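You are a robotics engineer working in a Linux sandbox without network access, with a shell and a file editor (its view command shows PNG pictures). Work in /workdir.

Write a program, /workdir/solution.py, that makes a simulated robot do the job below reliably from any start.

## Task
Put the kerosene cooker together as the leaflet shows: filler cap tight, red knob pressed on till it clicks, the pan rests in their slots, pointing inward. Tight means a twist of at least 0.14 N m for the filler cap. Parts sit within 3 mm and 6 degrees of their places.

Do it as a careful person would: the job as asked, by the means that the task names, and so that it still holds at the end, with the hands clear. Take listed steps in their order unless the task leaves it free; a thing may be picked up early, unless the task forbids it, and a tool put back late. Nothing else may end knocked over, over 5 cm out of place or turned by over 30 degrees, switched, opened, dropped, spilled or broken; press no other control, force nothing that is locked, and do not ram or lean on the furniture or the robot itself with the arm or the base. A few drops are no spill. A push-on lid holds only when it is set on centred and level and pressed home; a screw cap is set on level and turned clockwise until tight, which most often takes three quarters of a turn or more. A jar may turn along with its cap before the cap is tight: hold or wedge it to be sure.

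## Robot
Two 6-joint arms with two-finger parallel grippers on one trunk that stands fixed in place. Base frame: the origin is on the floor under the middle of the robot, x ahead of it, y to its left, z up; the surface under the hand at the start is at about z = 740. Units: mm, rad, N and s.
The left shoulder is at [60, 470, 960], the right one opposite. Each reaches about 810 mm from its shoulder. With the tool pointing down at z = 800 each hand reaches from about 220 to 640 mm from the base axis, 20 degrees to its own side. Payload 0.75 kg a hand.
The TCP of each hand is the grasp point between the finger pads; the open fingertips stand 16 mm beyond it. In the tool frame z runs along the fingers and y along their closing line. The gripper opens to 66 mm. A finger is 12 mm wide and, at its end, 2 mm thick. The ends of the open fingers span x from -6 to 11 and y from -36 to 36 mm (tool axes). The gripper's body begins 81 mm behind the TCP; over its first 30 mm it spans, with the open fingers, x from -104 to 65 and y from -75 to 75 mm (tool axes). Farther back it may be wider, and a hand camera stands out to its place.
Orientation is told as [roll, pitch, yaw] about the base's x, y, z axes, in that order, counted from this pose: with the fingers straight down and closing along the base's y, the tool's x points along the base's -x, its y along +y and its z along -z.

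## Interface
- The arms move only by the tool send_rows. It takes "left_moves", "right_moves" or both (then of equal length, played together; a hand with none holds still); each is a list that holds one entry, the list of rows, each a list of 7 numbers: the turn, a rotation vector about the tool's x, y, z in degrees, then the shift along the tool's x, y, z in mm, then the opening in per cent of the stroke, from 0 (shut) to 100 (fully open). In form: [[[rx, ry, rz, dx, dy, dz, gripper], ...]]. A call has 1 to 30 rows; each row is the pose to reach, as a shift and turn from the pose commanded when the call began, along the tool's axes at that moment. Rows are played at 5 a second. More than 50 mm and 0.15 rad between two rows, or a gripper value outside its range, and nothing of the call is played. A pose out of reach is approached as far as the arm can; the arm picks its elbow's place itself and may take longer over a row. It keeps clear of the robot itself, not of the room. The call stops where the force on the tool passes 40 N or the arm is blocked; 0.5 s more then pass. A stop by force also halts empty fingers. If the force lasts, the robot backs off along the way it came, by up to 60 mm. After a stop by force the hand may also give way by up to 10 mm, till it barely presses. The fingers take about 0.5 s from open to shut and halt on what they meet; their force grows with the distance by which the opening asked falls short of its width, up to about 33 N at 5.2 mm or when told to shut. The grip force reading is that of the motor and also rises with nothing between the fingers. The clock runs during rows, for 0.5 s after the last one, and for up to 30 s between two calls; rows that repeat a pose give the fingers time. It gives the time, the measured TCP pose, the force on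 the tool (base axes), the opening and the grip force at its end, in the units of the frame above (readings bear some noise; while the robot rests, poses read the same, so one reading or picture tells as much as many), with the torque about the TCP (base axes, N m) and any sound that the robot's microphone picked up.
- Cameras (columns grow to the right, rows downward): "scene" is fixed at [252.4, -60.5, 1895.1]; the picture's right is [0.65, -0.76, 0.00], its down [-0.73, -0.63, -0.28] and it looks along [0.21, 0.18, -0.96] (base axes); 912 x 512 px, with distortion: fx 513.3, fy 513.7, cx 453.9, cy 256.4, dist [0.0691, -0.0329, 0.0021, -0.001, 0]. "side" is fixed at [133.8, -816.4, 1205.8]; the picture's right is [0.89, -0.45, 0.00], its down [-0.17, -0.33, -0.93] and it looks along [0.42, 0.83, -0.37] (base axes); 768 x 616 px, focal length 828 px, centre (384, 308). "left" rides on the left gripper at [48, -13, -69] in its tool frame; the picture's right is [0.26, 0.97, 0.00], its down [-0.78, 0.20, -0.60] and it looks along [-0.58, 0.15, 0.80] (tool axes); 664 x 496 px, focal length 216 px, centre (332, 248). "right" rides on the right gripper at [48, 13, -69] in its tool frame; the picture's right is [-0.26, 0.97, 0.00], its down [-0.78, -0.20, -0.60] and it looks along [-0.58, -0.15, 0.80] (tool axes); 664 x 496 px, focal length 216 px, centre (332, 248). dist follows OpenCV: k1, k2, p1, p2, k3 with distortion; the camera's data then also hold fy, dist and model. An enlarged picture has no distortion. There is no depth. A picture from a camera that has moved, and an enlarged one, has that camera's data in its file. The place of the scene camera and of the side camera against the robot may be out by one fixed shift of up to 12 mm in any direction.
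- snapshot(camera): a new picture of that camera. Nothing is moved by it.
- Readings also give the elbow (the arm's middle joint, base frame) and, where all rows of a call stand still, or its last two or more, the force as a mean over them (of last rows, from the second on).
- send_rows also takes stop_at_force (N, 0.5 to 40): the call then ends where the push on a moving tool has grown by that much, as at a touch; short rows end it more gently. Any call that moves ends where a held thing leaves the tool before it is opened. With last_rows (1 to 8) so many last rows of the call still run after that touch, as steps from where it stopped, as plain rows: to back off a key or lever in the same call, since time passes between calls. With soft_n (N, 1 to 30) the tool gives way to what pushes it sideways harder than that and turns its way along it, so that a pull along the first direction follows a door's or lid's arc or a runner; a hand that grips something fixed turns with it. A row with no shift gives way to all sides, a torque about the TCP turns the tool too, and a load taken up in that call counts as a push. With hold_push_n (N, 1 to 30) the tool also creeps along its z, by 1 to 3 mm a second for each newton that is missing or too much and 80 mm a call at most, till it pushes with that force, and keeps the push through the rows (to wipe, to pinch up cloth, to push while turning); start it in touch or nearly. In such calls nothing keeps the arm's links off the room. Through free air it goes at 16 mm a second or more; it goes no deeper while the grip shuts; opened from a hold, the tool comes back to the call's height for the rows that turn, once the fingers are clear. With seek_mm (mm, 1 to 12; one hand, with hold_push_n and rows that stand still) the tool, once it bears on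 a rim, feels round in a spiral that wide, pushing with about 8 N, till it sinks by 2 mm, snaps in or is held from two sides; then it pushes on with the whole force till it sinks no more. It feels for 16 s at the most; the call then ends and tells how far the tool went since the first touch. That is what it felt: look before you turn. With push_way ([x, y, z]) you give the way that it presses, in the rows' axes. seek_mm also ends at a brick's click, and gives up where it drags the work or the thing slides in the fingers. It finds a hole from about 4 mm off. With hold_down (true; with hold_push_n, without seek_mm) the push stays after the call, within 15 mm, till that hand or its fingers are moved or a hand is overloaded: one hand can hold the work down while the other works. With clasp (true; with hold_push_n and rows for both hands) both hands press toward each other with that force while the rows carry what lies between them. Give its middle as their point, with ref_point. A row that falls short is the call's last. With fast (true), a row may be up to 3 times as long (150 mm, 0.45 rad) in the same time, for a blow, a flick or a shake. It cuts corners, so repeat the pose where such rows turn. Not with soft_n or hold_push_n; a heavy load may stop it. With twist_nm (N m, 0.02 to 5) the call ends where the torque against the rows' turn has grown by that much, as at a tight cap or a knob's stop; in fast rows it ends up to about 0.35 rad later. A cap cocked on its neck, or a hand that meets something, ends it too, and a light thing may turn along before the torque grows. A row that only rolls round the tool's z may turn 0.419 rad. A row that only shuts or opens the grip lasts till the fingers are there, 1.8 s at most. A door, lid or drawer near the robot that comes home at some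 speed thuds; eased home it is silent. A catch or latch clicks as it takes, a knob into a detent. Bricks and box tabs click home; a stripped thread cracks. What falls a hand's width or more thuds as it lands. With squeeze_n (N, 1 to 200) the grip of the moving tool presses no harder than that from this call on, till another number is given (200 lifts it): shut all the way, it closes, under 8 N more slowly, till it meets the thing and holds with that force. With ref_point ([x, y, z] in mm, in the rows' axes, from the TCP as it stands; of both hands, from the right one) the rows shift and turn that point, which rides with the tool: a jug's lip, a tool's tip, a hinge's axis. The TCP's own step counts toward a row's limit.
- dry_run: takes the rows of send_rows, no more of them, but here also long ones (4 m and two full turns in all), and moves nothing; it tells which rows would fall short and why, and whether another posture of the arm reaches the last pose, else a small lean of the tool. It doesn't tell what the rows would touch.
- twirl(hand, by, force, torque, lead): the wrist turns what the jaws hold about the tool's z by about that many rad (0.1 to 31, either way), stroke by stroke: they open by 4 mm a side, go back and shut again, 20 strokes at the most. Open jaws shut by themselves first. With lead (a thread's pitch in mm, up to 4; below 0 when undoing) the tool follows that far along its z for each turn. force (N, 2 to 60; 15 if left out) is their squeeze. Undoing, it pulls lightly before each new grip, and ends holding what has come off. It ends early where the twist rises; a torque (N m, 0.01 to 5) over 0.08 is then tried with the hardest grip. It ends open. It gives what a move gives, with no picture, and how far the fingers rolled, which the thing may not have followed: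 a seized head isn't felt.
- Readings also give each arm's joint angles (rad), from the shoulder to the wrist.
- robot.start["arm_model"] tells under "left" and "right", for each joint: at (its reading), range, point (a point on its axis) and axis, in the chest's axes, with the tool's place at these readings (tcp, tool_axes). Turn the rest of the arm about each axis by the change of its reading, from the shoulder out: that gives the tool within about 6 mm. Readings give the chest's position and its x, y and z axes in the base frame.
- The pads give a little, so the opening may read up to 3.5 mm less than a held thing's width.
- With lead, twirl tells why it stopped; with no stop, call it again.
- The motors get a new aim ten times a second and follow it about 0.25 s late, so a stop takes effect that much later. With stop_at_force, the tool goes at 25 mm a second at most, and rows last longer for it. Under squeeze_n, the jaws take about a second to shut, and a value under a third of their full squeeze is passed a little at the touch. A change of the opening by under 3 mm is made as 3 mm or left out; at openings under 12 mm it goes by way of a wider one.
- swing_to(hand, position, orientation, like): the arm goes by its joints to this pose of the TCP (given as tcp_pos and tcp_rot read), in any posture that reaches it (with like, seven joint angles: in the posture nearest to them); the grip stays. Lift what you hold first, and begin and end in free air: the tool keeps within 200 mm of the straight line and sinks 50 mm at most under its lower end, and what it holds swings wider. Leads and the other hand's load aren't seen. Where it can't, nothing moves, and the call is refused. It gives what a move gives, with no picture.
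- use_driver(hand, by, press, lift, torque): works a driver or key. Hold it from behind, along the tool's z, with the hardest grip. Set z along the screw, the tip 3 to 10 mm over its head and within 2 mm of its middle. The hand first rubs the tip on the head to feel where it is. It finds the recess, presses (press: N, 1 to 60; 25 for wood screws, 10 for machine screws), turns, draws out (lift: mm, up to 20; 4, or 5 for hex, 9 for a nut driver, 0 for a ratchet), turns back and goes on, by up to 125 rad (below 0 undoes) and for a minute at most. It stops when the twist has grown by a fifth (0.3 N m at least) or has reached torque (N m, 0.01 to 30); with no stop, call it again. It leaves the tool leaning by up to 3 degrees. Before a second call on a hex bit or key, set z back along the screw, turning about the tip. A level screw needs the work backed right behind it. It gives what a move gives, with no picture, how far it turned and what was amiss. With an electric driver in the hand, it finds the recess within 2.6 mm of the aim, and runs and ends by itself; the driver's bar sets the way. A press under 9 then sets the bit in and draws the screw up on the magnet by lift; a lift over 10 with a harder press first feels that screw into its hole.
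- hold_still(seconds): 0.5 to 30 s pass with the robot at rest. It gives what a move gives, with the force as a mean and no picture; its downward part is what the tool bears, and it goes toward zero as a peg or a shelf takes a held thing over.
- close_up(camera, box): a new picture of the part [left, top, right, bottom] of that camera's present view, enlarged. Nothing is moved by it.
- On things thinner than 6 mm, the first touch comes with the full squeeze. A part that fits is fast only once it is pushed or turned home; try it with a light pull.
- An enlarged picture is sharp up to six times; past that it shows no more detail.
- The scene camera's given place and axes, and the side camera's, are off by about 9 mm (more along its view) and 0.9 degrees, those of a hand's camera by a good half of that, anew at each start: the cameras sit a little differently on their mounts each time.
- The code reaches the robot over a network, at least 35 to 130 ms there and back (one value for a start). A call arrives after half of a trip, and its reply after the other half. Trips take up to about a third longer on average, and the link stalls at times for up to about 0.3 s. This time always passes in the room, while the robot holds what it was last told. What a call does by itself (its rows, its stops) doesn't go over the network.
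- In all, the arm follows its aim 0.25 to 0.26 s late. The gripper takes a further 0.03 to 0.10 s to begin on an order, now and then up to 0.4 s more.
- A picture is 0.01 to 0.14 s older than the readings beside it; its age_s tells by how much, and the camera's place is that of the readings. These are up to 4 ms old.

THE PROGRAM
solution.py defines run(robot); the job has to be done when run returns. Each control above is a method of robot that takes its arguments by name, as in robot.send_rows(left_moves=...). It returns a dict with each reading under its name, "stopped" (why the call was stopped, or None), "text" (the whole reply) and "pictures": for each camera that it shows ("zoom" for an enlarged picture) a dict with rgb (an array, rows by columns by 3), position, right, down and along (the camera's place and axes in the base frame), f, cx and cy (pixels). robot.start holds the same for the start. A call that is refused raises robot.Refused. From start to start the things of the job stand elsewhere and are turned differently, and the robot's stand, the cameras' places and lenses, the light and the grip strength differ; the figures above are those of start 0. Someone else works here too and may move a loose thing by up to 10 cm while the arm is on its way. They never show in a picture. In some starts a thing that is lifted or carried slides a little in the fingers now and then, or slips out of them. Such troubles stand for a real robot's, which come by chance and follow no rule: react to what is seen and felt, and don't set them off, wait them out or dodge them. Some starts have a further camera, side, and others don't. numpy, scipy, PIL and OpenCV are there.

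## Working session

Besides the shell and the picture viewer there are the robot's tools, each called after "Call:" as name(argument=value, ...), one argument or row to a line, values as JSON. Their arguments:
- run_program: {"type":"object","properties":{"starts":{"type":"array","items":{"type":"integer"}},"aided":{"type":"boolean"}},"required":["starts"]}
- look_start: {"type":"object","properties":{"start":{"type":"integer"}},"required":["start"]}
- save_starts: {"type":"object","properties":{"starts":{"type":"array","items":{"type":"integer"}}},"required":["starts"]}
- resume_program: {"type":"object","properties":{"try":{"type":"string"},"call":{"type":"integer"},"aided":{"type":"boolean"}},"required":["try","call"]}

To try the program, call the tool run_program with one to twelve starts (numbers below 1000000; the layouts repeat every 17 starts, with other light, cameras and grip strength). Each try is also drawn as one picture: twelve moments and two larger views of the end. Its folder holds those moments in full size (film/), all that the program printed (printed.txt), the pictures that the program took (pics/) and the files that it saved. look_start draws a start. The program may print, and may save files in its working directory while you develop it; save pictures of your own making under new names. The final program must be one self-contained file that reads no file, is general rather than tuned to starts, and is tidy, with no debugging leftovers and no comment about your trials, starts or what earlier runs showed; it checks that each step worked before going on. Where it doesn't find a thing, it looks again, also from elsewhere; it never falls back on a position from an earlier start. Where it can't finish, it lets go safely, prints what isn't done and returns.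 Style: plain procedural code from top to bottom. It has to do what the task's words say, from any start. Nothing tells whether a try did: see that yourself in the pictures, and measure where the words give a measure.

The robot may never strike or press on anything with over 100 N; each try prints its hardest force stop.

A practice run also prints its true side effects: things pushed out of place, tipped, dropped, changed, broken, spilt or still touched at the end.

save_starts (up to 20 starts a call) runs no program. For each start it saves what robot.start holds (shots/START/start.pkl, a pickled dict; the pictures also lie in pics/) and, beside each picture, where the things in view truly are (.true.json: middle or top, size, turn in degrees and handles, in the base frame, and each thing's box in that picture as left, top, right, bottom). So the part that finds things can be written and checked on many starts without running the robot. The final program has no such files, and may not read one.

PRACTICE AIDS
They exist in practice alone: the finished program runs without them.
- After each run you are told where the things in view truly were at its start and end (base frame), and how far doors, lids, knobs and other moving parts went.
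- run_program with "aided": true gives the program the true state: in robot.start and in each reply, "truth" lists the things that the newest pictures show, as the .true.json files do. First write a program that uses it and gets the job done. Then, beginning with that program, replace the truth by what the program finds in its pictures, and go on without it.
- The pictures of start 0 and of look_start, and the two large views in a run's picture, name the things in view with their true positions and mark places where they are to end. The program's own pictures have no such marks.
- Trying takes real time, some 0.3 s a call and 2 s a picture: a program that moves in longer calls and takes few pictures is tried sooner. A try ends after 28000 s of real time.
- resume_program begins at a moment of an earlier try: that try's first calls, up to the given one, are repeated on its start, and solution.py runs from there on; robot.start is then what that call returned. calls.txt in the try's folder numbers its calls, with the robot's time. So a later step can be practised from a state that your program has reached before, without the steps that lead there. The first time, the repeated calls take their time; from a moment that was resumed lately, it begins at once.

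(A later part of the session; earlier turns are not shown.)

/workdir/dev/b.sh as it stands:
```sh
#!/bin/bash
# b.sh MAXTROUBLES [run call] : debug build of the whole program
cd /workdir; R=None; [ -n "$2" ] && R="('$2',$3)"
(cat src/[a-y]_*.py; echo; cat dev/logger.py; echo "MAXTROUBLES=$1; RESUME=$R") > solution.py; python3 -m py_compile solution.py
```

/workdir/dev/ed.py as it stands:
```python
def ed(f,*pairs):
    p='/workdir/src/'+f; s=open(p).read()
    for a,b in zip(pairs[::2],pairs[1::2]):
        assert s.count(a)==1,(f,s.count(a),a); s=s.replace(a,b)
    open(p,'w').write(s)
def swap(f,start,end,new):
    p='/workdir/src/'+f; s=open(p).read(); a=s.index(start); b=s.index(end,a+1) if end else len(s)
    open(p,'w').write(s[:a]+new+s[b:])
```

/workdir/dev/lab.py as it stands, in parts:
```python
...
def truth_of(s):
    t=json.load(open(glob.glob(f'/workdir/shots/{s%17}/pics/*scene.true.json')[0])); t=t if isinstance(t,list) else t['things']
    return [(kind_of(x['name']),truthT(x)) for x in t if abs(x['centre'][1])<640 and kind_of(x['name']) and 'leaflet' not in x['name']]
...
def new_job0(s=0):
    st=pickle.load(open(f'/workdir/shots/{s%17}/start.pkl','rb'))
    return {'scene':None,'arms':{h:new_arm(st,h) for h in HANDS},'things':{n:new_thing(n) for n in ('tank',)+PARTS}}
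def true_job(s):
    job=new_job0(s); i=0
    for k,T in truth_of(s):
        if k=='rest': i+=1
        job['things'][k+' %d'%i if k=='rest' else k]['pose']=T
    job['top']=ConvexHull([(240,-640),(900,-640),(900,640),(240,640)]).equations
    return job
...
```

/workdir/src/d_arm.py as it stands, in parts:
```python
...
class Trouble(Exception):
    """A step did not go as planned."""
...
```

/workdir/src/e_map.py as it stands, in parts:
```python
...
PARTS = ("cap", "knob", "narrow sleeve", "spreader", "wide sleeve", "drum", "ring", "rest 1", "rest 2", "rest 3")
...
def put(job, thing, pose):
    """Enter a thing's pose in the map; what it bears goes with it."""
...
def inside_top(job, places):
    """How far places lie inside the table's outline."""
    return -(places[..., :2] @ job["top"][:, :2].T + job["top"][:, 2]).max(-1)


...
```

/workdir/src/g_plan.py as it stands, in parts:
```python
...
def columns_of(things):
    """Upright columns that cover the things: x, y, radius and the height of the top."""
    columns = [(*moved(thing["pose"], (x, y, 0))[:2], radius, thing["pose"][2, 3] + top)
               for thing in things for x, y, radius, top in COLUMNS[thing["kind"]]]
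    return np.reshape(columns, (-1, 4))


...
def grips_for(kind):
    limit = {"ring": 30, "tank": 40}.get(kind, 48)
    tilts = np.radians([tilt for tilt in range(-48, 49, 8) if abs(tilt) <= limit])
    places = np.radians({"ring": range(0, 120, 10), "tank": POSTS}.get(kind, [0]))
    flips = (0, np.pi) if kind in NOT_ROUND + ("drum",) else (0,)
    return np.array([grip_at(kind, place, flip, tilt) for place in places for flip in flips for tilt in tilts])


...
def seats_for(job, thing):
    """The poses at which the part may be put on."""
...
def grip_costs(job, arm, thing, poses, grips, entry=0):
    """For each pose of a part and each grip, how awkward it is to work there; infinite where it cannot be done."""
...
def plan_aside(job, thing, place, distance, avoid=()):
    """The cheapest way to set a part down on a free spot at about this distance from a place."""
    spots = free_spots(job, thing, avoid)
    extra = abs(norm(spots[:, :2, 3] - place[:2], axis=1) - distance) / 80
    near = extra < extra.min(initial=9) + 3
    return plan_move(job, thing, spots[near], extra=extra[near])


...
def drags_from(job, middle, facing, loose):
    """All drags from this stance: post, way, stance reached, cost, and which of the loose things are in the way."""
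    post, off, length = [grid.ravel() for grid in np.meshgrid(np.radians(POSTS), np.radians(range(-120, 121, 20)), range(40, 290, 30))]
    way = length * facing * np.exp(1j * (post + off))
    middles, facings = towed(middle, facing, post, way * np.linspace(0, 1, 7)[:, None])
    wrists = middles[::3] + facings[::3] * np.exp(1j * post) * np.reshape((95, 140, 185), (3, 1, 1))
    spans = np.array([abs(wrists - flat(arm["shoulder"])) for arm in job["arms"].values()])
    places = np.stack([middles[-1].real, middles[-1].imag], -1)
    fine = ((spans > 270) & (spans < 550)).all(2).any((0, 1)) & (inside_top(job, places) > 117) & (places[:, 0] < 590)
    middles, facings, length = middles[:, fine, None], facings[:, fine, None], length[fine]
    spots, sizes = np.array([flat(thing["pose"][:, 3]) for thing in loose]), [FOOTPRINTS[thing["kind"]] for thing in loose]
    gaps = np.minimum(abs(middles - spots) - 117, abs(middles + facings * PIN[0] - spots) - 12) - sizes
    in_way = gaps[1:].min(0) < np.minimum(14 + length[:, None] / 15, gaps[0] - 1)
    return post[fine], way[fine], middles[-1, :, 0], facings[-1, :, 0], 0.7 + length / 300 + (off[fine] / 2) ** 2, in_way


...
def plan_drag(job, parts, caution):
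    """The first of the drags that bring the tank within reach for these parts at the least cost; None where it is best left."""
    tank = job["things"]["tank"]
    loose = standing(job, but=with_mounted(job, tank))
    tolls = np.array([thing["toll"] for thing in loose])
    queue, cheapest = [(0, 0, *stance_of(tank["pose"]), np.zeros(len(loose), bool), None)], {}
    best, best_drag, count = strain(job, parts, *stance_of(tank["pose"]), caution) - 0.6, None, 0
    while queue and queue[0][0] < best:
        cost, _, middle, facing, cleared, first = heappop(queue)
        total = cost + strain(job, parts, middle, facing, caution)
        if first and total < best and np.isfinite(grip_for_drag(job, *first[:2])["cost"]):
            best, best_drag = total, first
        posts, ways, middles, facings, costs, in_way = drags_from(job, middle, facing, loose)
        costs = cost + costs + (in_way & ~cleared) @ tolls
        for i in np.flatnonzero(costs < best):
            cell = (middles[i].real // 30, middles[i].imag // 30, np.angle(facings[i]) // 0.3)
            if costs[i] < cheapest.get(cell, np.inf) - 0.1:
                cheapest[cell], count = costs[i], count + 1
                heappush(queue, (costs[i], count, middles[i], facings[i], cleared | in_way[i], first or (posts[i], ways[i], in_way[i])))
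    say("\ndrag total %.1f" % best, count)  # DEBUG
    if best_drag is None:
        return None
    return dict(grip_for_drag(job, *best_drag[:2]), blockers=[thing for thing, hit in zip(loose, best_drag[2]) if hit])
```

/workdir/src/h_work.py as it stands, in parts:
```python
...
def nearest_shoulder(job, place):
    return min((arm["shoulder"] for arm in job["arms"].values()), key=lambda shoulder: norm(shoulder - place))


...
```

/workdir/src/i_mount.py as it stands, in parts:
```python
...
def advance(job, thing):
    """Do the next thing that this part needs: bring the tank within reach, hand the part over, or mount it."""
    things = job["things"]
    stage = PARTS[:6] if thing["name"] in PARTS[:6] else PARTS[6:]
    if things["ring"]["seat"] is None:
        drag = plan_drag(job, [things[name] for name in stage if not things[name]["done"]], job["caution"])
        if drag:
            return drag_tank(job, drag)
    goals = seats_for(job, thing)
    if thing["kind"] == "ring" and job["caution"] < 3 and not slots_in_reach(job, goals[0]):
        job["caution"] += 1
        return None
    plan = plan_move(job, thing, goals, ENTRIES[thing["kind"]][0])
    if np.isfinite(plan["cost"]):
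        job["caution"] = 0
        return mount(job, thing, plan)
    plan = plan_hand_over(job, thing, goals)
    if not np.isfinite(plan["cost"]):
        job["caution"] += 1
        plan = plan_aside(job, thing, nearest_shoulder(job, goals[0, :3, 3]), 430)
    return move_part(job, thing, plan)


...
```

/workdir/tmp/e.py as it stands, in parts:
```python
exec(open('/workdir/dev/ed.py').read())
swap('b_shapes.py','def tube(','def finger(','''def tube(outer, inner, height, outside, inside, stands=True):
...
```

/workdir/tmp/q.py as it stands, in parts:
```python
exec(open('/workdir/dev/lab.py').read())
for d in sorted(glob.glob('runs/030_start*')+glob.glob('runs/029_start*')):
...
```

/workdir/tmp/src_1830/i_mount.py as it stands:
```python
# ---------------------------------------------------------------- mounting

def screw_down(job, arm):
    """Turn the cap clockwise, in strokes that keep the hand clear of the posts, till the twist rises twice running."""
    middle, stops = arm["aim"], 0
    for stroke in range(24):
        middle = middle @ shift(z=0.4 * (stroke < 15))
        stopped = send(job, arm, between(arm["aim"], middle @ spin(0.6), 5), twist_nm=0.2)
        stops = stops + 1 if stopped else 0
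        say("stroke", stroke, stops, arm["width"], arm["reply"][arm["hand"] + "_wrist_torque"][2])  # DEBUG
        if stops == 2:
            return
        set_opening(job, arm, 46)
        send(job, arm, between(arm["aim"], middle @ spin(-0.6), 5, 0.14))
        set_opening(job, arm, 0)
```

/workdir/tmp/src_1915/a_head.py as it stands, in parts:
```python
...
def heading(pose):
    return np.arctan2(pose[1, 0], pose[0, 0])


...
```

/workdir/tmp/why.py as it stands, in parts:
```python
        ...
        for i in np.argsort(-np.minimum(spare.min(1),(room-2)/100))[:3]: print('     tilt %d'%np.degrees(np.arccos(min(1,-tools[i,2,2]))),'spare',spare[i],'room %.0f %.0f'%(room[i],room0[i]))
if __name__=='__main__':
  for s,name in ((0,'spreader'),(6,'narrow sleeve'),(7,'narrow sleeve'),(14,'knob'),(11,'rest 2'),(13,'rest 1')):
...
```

```bash
cd /workdir && python3 - <<'E'
exec(open('/workdir/dev/ed.py').read())
s=open('dev/lab.py').read()
s=s.replace("return {'scene':None,'arms'","return {'scene':None,'caution':0,'heard':'','arms'")
open('dev/lab.py','w').write(s)
E
cat > tmp/simplan.py <<'E'
exec(open('/workdir/dev/lab.py').read())
import copy
EDGE={0:254,1:263,2:315,3:259,4:249,5:254,6:252,7:260,8:255,9:220,10:260,11:247,12:255,13:259,14:214,15:216,16:311}
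def tilt(pl): return int(round(np.degrees(np.arccos(np.clip(-(pl['goal']@pl['grip'])[2,2],-1,1)))))
out=[]
def move_part(job,thing,plan):
    if not np.isfinite(plan['cost']): raise Trouble('no way '+thing['name'])
    thing['pose']=plan['goal']; out.append('mv %s %s%d'%(thing['name'],plan['arm']['hand'][0],tilt(plan)))
def drag_tank(job,drag):
    tank=job['things']['tank']
    way=np.vstack([columns_of([dict(tank,pose=pose)]) for pose in drag['passed']])
    for thing in drag['blockers']:
        plan=plan_aside(job,thing,nearest_shoulder(job,thing['pose'][:3,3]),430,way)
        if not np.isfinite(plan['cost']): thing['toll']+=6; out.append('toll '+thing['name']); return
        move_part(job,thing,plan)
    put(job,tank,drag['passed'][-1]); out.append('DRAG %s %d-> %s %d'%(drag['arm']['hand'][0],abs(drag['way']),tank['pose'][:2,3].round(),np.degrees(heading(tank['pose']))))
def mount(job,thing,plan):
    tank=job['things']['tank']
    thing['pose']=plan['goal']; thing['seat']=inv(tank['pose'])@plan['goal']; thing['done']=True
    out.append('%s %s%d %.1f'%(thing['name'][:4],plan['arm']['hand'][0],tilt(plan),plan['cost']))
def sim(s):
    job=true_job(s); edge=EDGE[s]; out.clear()
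    job['top']=ConvexHull([(edge,-640),(900,-640),(900,640),(edge,640)]).equations
    for n in range(40):
        thing=next((job['things'][name] for name in PARTS if not job['things'][name]['done']),None)
        if thing is None: break
        try: advance(job,thing)
        except Trouble as t: out.append('!!%s'%t)
    else: out.append('!!!!FAIL')
    return n
if __name__=='__main__':
    for s in map(int,sys.argv[1:]):
        t=time.time(); n=sim(s); print(s,'steps',n,'%.0fs'%(time.time()-t),' | '.join(out),flush=True)
E
(python3 tmp/simplan.py 0 1 2 3 4 5 6 7 8 > tmp/sp1.txt 2>&1 &  python3 tmp/simplan.py 9 10 11 12 13 14 15 16 > tmp/sp2.txt 2>&1; wait); cat tmp/sp1.txt tmp/sp2.txt
```

```text
0 steps 15 49s mv wide sleeve r16 | mv rest 2 l0 | DRAG l 99-> [463.  77.] 2 | mv knob r0 | DRAG r 190-> [427. -76.] 38 | DRAG r 100-> [ 373. -157.] 30 | cap r0 3.3 | knob r8 2.7 | narr r0 0.7 | spre r40 5.7 | wide r0 0.8 | drum r40 5.6 | DRAG r 69-> [ 382. -106.] 14 | mv rest 3 l0 | DRAG l 189-> [381.  80.] 1 | ring l0 1.2 | rest l0 1.2 | rest l0 2.0 | rest l16 2.7
1 steps 13 4s DRAG l 100-> [382. -44.] -152 | DRAG r 70-> [386. -79.] -131 | cap r0 2.5 | knob r0 1.9 | narr r0 0.5 | spre r0 1.2 | wide r32 3.4 | drum r24 4.1 | mv rest 1 l0 | DRAG l 129-> [384.  48.] -121 | ring l0 1.1 | rest l0 1.6 | rest l8 3.1 | rest l24 3.5
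2 steps 15 10s DRAG r 100-> [ 515. -126.] -107 | cap r0 2.1 | knob r16 2.8 | narr r8 1.8 | spre r16 2.9 | wide r16 2.4 | drum r16 3.5 | mv rest 1 l0 | DRAG r 189-> [496. -26.] -162 | DRAG l 130-> [474.  56.] 163 | mv rest 2 l0 | DRAG l 70-> [438. 113.] 157 | ring l0 1.1 | rest l0 1.3 | rest l0 1.5 | mv rest 3 l0 | rest l16 3.0
3 steps 14 8s DRAG r 40-> [463. -77.] -82 | mv cap r16 | cap r0 2.0 | knob r32 4.0 | narr r8 1.6 | spre r8 2.4 | wide r16 2.2 | drum r0 3.2 | DRAG l 70-> [420. -21.] -82 | mv rest 1 l0 | DRAG l 100-> [380.  67.] -90 | ring l0 1.3 | rest l0 1.3 | rest l0 2.0 | rest l24 4.0
4 steps 12 3s mv wide sleeve r0 | DRAG r 130-> [435. -40.] -80 | cap r0 3.0 | knob r0 1.4 | narr r8 1.7 | spre r16 2.6 | wide r16 2.3 | drum r16 3.5 | DRAG l 130-> [408.  74.] -99 | ring l0 1.1 | rest l0 2.2 | rest l24 3.9 | rest l0 1.8
5 steps 13 3s DRAG r 69-> [515. -26.] -85 | DRAG r 69-> [475. -80.] -91 | cap r0 3.2 | knob r0 1.4 | narr r8 1.7 | spre r16 2.4 | wide r16 2.6 | drum r24 4.0 | mv rest 2 l0 | DRAG l 190-> [383.  86.] -91 | ring l0 1.1 | rest l8 2.0 | rest l0 1.8 | rest l8 3.1
6 steps 13 9s DRAG r 100-> [ 403. -171.] 65 | cap r0 2.3 | knob r8 2.9 | narr r48 6.4 | spre r16 3.1 | wide r0 0.9 | drum r0 2.4 | DRAG r 99-> [ 371. -101.] 43 | mv rest 1 l0 | mv rest 2 l0 | DRAG l 190-> [373.  56.] 7 | ring l0 1.2 | rest l0 1.3 | rest l0 1.9 | rest l16 5.5
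7 steps 12 6s DRAG r 40-> [466. -87.] -89 | cap r0 2.8 | knob r0 1.3 | narr r48 5.8 | spre r16 2.6 | wide r16 2.2 | drum r0 3.0 | mv rest 1 l0 | mv rest 2 l0 | DRAG l 160-> [384.  50.] -89 | ring l0 1.3 | rest l0 1.4 | rest l0 1.4 | rest l24 5.4
8 steps 13 12s DRAG r 100-> [ 405. -137.] -156 | cap r0 2.0 | knob r0 1.1 | narr r0 0.6 | spre r0 1.2 | wide r32 3.6 | drum r0 2.3 | DRAG r 70-> [392. -99.] -176 | mv rest 1 l0 | mv rest 2 l0 | DRAG l 220-> [390.  62.] 133 | ring l0 1.3 | rest l0 1.3 | rest l0 1.8 | rest l16 6.6
9 steps 13 5s mv rest 2 r0 | DRAG l 130-> [413.  -4.] -152 | DRAG r 99-> [353. -52.] -130 | cap r0 2.3 | knob r0 1.2 | narr r0 0.6 | spre r0 1.6 | wide r0 1.3 | drum r0 2.4 | DRAG l 69-> [338.   8.] -118 | ring l0 1.1 | rest l0 1.6 | rest r0 1.2 | rest l0 3.1
10 steps 12 4s mv narrow sleeve r0 | DRAG r 189-> [379. -31.] -30 | cap r0 2.2 | knob r0 2.3 | narr r8 1.0 | spre r8 1.8 | wide r24 3.2 | drum r0 2.5 | mv rest 2 l0 | DRAG l 130-> [386.  86.] -10 | ring l0 1.1 | rest l0 1.6 | rest l0 2.1 | rest l8 2.6
11 steps 13 7s DRAG r 40-> [412. -30.] -93 | cap r0 2.1 | knob r0 1.3 | narr r8 1.3 | spre r8 2.5 | wide r16 2.1 | drum r24 4.0 | DRAG l 99-> [388.  64.] -101 | ring l0 1.1 | rest l0 1.8 | mv rest 2 r48 | rest r24 5.0 | rest l0 2.1
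12 steps 13 5s DRAG r 70-> [481. -25.] -82 | DRAG r 70-> [468. -92.] -76 | cap r0 2.2 | knob r16 2.8 | narr r8 1.2 | spre r8 2.3 | wide r16 2.3 | drum r0 3.0 | mv rest 2 r0 | DRAG l 160-> [390.  44.] -87 | ring l0 1.2 | rest l0 1.8 | rest r40 6.3 | rest l0 1.6
13 steps 17 18s mv narrow sleeve r0 | mv wide sleeve r0 | DRAG l 160-> [399.  61.] 124 | DRAG r 100-> [381. -13.] 146 | !!no way cap | mv cap r0 | mv knob r0 | DRAG r 130-> [ 397. -114.] 174 | mv cap r0 | DRAG r 70-> [ 391. -184.] 174 | cap r0 2.4 | knob r0 1.4 | narr r0 0.6 | spre r24 3.6 | wide r0 0.8 | drum r24 4.3 | DRAG r 40-> [ 384. -156.] 164 | DRAG l 280-> [391.  86.] 119 | ring l0 1.1 | rest l32 6.6 | rest l0 2.4 | rest l16 2.6
14 steps 12 3s DRAG l 130-> [337. -48.] -152 | cap r0 2.6 | knob r40 4.9 | narr r0 1.2 | spre r0 1.3 | wide r0 1.0 | drum r0 2.3 | DRAG l 99-> [347.  41.] -136 | ring l0 1.1 | rest l0 1.8 | rest l0 3.4 | rest l16 3.1
15 steps 11 5s cap r0 2.0 | knob r16 2.5 | narr r16 1.8 | spre r16 2.8 | wide r32 3.8 | drum r16 3.7 | mv rest 1 l0 | mv rest 2 l16 | DRAG l 100-> [370.  67.] -88 | ring l0 1.2 | rest l0 1.4 | rest l0 1.3 | rest l8 3.7
16 steps 39 134s mv cap r0 | mv spreader r0 | mv wide sleeve r0 | DRAG r 219-> [ 429. -204.] 20 | cap r0 2.2 | knob r8 3.1 | narr r16 2.2 | spre r0 1.4 | wide r0 0.8 | drum r0 2.3 | DRAG r 70-> [ 460. -222.] 41 | DRAG r 100-> [ 435. -136.] 25 | toll ring | toll ring | toll ring | DRAG l 70-> [449. -86.] 9 | mv rest 1 l0 | mv rest 3 l0 | DRAG l 100-> [432.  12.] 9 | ring l0 1.6 | rest l8 2.1 | rest l32 8.0 | mv rest 3 l0 | mv rest 3 l0 | mv rest 3 l0 | mv rest 3 l0 | mv rest 3 l0 | mv rest 3 l0 | mv rest 3 l0 | mv rest 3 l0 | mv rest 3 l0 | mv rest 3 l0 | mv rest 3 l0 | mv rest 3 l0 | mv rest 3 l0 | mv rest 3 l0 | mv rest 3 l0 | mv rest 3 l0 | mv rest 3 l0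 | mv rest 3 l0 | mv rest 3 l0 | mv rest 3 l0 | mv rest 3 l0 | mv rest 3 l0 | mv rest 3 l0 | !!!!FAIL
```

```bash
cd /workdir && cat > tmp/d16.py <<'E'
import sys; sys.argv=sys.argv[:1]
exec(open('/workdir/tmp/simplan.py').read().split("if __name__")[0])
s=16
job=true_job(s); edge=EDGE[s]
job['top']=ConvexHull([(edge,-640),(900,-640),(900,640),(edge,640)]).equations
for n in range(19):
    thing=next((job['things'][name] for name in PARTS if not job['things'][name]['done']),None)
    c=job['caution']; out.clear()
    try: advance(job,thing)
    except Trouble as t: out.append('!!%s'%t)
    print(n,thing['name'],'caution',c,out,flush=True)
pickle.dump(job,open('/workdir/tmp/j16.pkl','wb'))
for t in job['things'].values(): print(t['name'],t['pose'][:3,3].round(),np.degrees(heading(t['pose'])).round())
th=job['things']['rest 3']; goals=seats_for(job,th); print(goals[:,:3,3])
for c in (0,1,2,3):
  job['caution']=c
  for arm in job['arms'].values(): print(c,grip_costs(job,arm,th,goals,grips_for('rest'),14).round(1))
E
python3 tmp/d16.py
```

```text
0 cap caution 0 ['mv cap r0', 'mv spreader r0', 'mv wide sleeve r0', 'DRAG r 219-> [ 429. -204.] 20']
1 cap caution 0 ['cap r0 2.2']
2 knob caution 0 ['knob r8 3.1']
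3 narrow sleeve caution 0 ['narr r16 2.2']
4 spreader caution 0 ['spre r0 1.4']
5 wide sleeve caution 0 ['wide r0 0.8']
6 drum caution 0 ['drum r0 2.3']
7 ring caution 0 ['DRAG r 70-> [ 460. -222.] 41']
8 ring caution 0 ['DRAG r 100-> [ 435. -136.] 25']
9 ring caution 0 ['toll ring']
10 ring caution 0 ['toll ring']
11 ring caution 0 ['toll ring']
12 ring caution 0 ['DRAG l 70-> [449. -86.] 9']
13 ring caution 0 ['mv rest 1 l0', 'mv rest 3 l0', 'DRAG l 100-> [432.  12.] 9']
14 ring caution 0 ['ring l0 1.6']
15 rest 1 caution 0 ['rest l8 2.1']
16 rest 2 caution 0 ['rest l32 8.0']
17 rest 3 caution 0 ['mv rest 3 l0']
18 rest 3 caution 1 ['mv rest 3 l0']
tank [432.  12. 740.] 9.0
cap [447. -74. 812.] 9.0
knob [566.  35. 802.] -126.0
narrow sleeve [432.  12. 819.] 24.0
spreader [432.  12. 887.] 24.0
wide sleeve [432.  12. 819.] 24.0
drum [432.  12. 819.] -156.0
ring [432.  12. 905.] 9.0
rest 1 [377.  33. 909.] 159.0
rest 2 [442. -46. 909.] -81.0
rest 3 [480. 390. 740.] 0.0
[[477.79  49.78 909.  ]]
0 [[inf inf inf inf inf inf inf inf inf inf inf inf inf inf inf inf inf inf inf inf inf inf inf inf inf inf]]
0 [[3.  3.3 inf inf inf inf inf inf inf inf inf inf inf inf inf inf inf inf inf inf inf inf inf inf inf 3.2]]
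1 [[inf inf inf inf inf inf inf inf inf inf inf inf inf inf inf inf inf inf inf inf inf inf inf inf inf inf]]
1 [[3.  3.3 inf inf inf inf inf inf inf inf inf inf inf inf inf inf inf inf inf inf inf inf inf inf inf 3.2]]
2 [[inf inf inf inf inf inf inf inf inf inf inf inf inf inf inf inf inf inf inf inf inf inf inf inf inf inf]]
2 [[3.  3.3 inf inf inf inf inf inf inf inf inf inf inf inf inf inf inf inf inf inf inf inf inf inf 3.4 3.2]]
3 [[inf inf inf inf inf inf inf inf inf inf inf inf inf inf inf inf inf inf inf inf inf inf inf inf inf inf]]
3 [[3.  3.3 inf inf inf inf inf inf inf inf inf inf inf inf inf inf inf inf inf inf inf inf inf inf 3.4 3.2]]
```

```bash
cd /workdir && python3 - <<'E'
exec(open('/workdir/dev/lab.py').read())
for k,T in truth_of(16): print(k,T[:2,3].round(),np.degrees(heading(T)).round())
E
ls shots/16/pics
```

```text
tank [565. -36.] 7.0
narrow sleeve [ 622. -263.] -111.0
spreader [ 504. -255.] -142.0
wide sleeve [ 403. -254.] -74.0
drum [ 585. -467.] 106.0
ring [541. 220.] -89.0
rest [372.  81.] 40.0
rest [539. 386.] 178.0
rest [394. 175.] 9.0
cap [383. -76.] 54.0
knob [ 379. -403.] -107.0
000_left.json
000_left.png
000_left.true.json
000_right.json
000_right.png
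000_right.true.json
000_scene.json
000_scene.png
000_scene.true.json
000_side.json
000_side.png
000_side.true.json
```

View /workdir/shots/16/pics/000_scene.png

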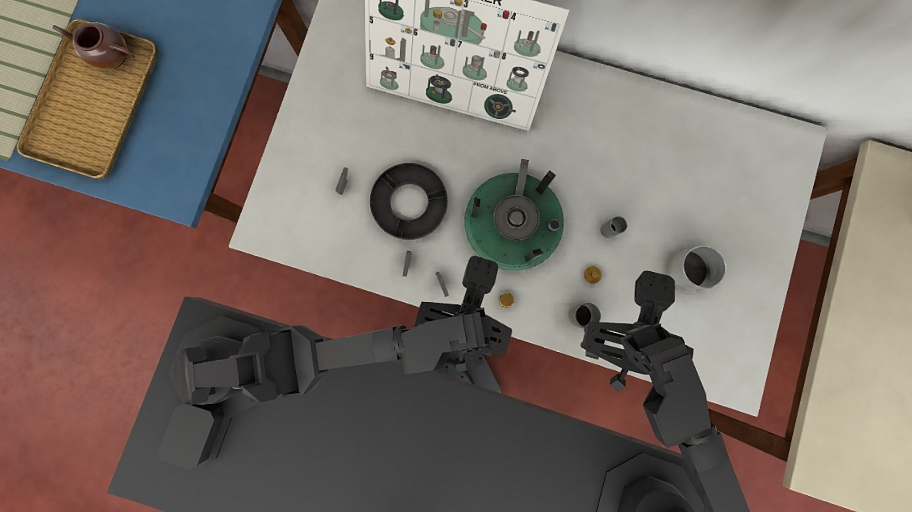

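```bash
cd /workdir && cat > tmp/e.py <<'E'
exec(open('/workdir/dev/ed.py').read())
ed('g_plan.py','''    places = np.stack([middles[-1].real, middles[-1].imag], -1)
    fine = ((spans > 270) & (spans < 550)).all(2).any((0, 1)) & (inside_top(job, places) > 117) & (places[:, 0] < 590)
''','''    overhang = np.maximum(117 - inside_top(job, np.stack([middles[-1].real, middles[-1].imag], -1)), 0)
    fine = ((spans > 270) & (spans < 550)).all(2).any((0, 1)) & (overhang <= 35 * job["things"]["knob"]["done"]) & (middles[-1].real < 590)
''','''    return post[fine], way[fine], middles[-1, :, 0], facings[-1, :, 0], 0.7 + length / 300 + (off[fine] / 2) ** 2, in_way
''','''    costs = 0.7 + length / 300 + (off[fine] / 2) ** 2 + overhang[fine] / 12
    return post[fine], way[fine], middles[-1, :, 0], facings[-1, :, 0], costs, in_way
''')
E
cat dev/ed.py; python3 tmp/e.py;  python3 tmp/simplan.py 16
```

```text
def ed(f,*pairs):
    p='/workdir/src/'+f; s=open(p).read()
    for a,b in zip(pairs[::2],pairs[1::2]):
        assert s.count(a)==1,(f,s.count(a),a); s=s.replace(a,b)
    open(p,'w').write(s)
def swap(f,start,end,new):
    p='/workdir/src/'+f; s=open(p).read(); a=s.index(start); b=s.index(end,a+1) if end else len(s)
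    open(p,'w').write(s[:a]+new+s[b:])
16 steps 18 35s mv cap r0 | mv spreader r0 | mv wide sleeve r0 | DRAG r 219-> [ 429. -204.] 20 | cap r0 2.2 | knob r8 3.1 | narr r16 2.2 | spre r0 1.4 | wide r0 0.8 | drum r0 2.3 | DRAG r 40-> [ 431. -170.] 13 | DRAG r 40-> [ 422. -131.] 13 | toll ring | mv rest 1 l0 | DRAG l 100-> [420. -34.] 5 | mv rest 3 l0 | DRAG l 70-> [400.  31.] 11 | ring l0 1.4 | rest l0 1.3 | rest l24 4.8 | mv rest 3 l0 | mv rest 3 l0 | rest l48 6.7
```

```bash
cd /workdir && cat > tmp/e.py <<'E'
exec(open('/workdir/dev/ed.py').read())
ed('i_mount.py','''        job["caution"] += 1
        plan = plan_aside(job''','''        job["caution"] += 1
        if job["caution"] < 3:
            return None
        plan = plan_aside(job''')
E
python3 tmp/e.py;  python3 tmp/simplan.py 16 13 & python3 dev/surv.py '030_start1*' 2>&1 | cut -c1-250 | tail -30; wait
```

```text
16 steps 18 35s mv cap r0 | mv spreader r0 | mv wide sleeve r0 | DRAG r 219-> [ 429. -204.] 20 | cap r0 2.2 | knob r8 3.1 | narr r16 2.2 | spre r0 1.4 | wide r0 0.8 | drum r0 2.3 | DRAG r 40-> [ 431. -170.] 13 | DRAG r 40-> [ 422. -131.] 13 | toll ring | mv rest 1 l0 | DRAG l 100-> [420. -34.] 5 | mv rest 3 l0 | DRAG l 70-> [400.  31.] 11 | ring l0 1.4 | rest l0 1.3 | rest l24 4.8 | mv rest 3 l0 | rest l48 6.7
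13 steps 17 18s mv narrow sleeve r0 | mv wide sleeve r0 | DRAG l 160-> [399.  61.] 124 | DRAG r 100-> [381. -13.] 146 | mv cap r0 | mv knob r0 | DRAG r 130-> [ 397. -114.] 174 | mv cap r0 | DRAG r 70-> [ 391. -184.] 174 | cap r0 2.4 | knob r0 1.4 | narr r0 0.6 | spre r24 3.6 | wide r0 0.8 | drum r24 4.3 | DRAG r 40-> [ 384. -156.] 164 | DRAG l 280-> [391.  86.] 119 | ring l0 1.1 | rest l32 6.6 | rest l0 2.4 | rest l16 2.6
030_start10 17s 0.72  tank cap.76 knob.70 narr.44 spre.59 wide.46 drum.47 ring.65 rest.62 rest.57 rest.50 []
030_start11 20s 0.63  tank cap.67 knob.74 narr.57 spre.58 wide.49 drum.52 ring.57 rest.65 rest.63 rest.52 [('rest', '0.16')]
030_start12 17s 0.66  tank cap.73 knob.74 narr.42 spre.62 wide.42 drum.51 ring.61 rest.55 rest.48 rest.45 [('cap', '0.17')]
030_start13 17s 0.71  tank cap.65 knob.73 narr.40 spre.77 wide.41 drum.42 ring.64 rest.53 rest.49 rest.48 []
030_start14 20s 0.65  tank cap.71 knob.74 narr.55 spre.57 wide.56 drum.52 ring.60 rest.52 rest.45 rest.40 [('cap', '0.17')]
030_start15 20s 0.62  tank cap.67 knob.81 narr.55 spre.49 wide.48 drum.50 ring.63 rest.54 rest.50 rest.38 []
030_start16 16s 0.77  tank cap.78 knob.65 narr.44 spre.83 wide.35 drum.41 ring.66 rest.67 rest.52 rest.50 []
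```

```bash
cd /workdir && dev/b.sh 4
```

```text
(no output)
```

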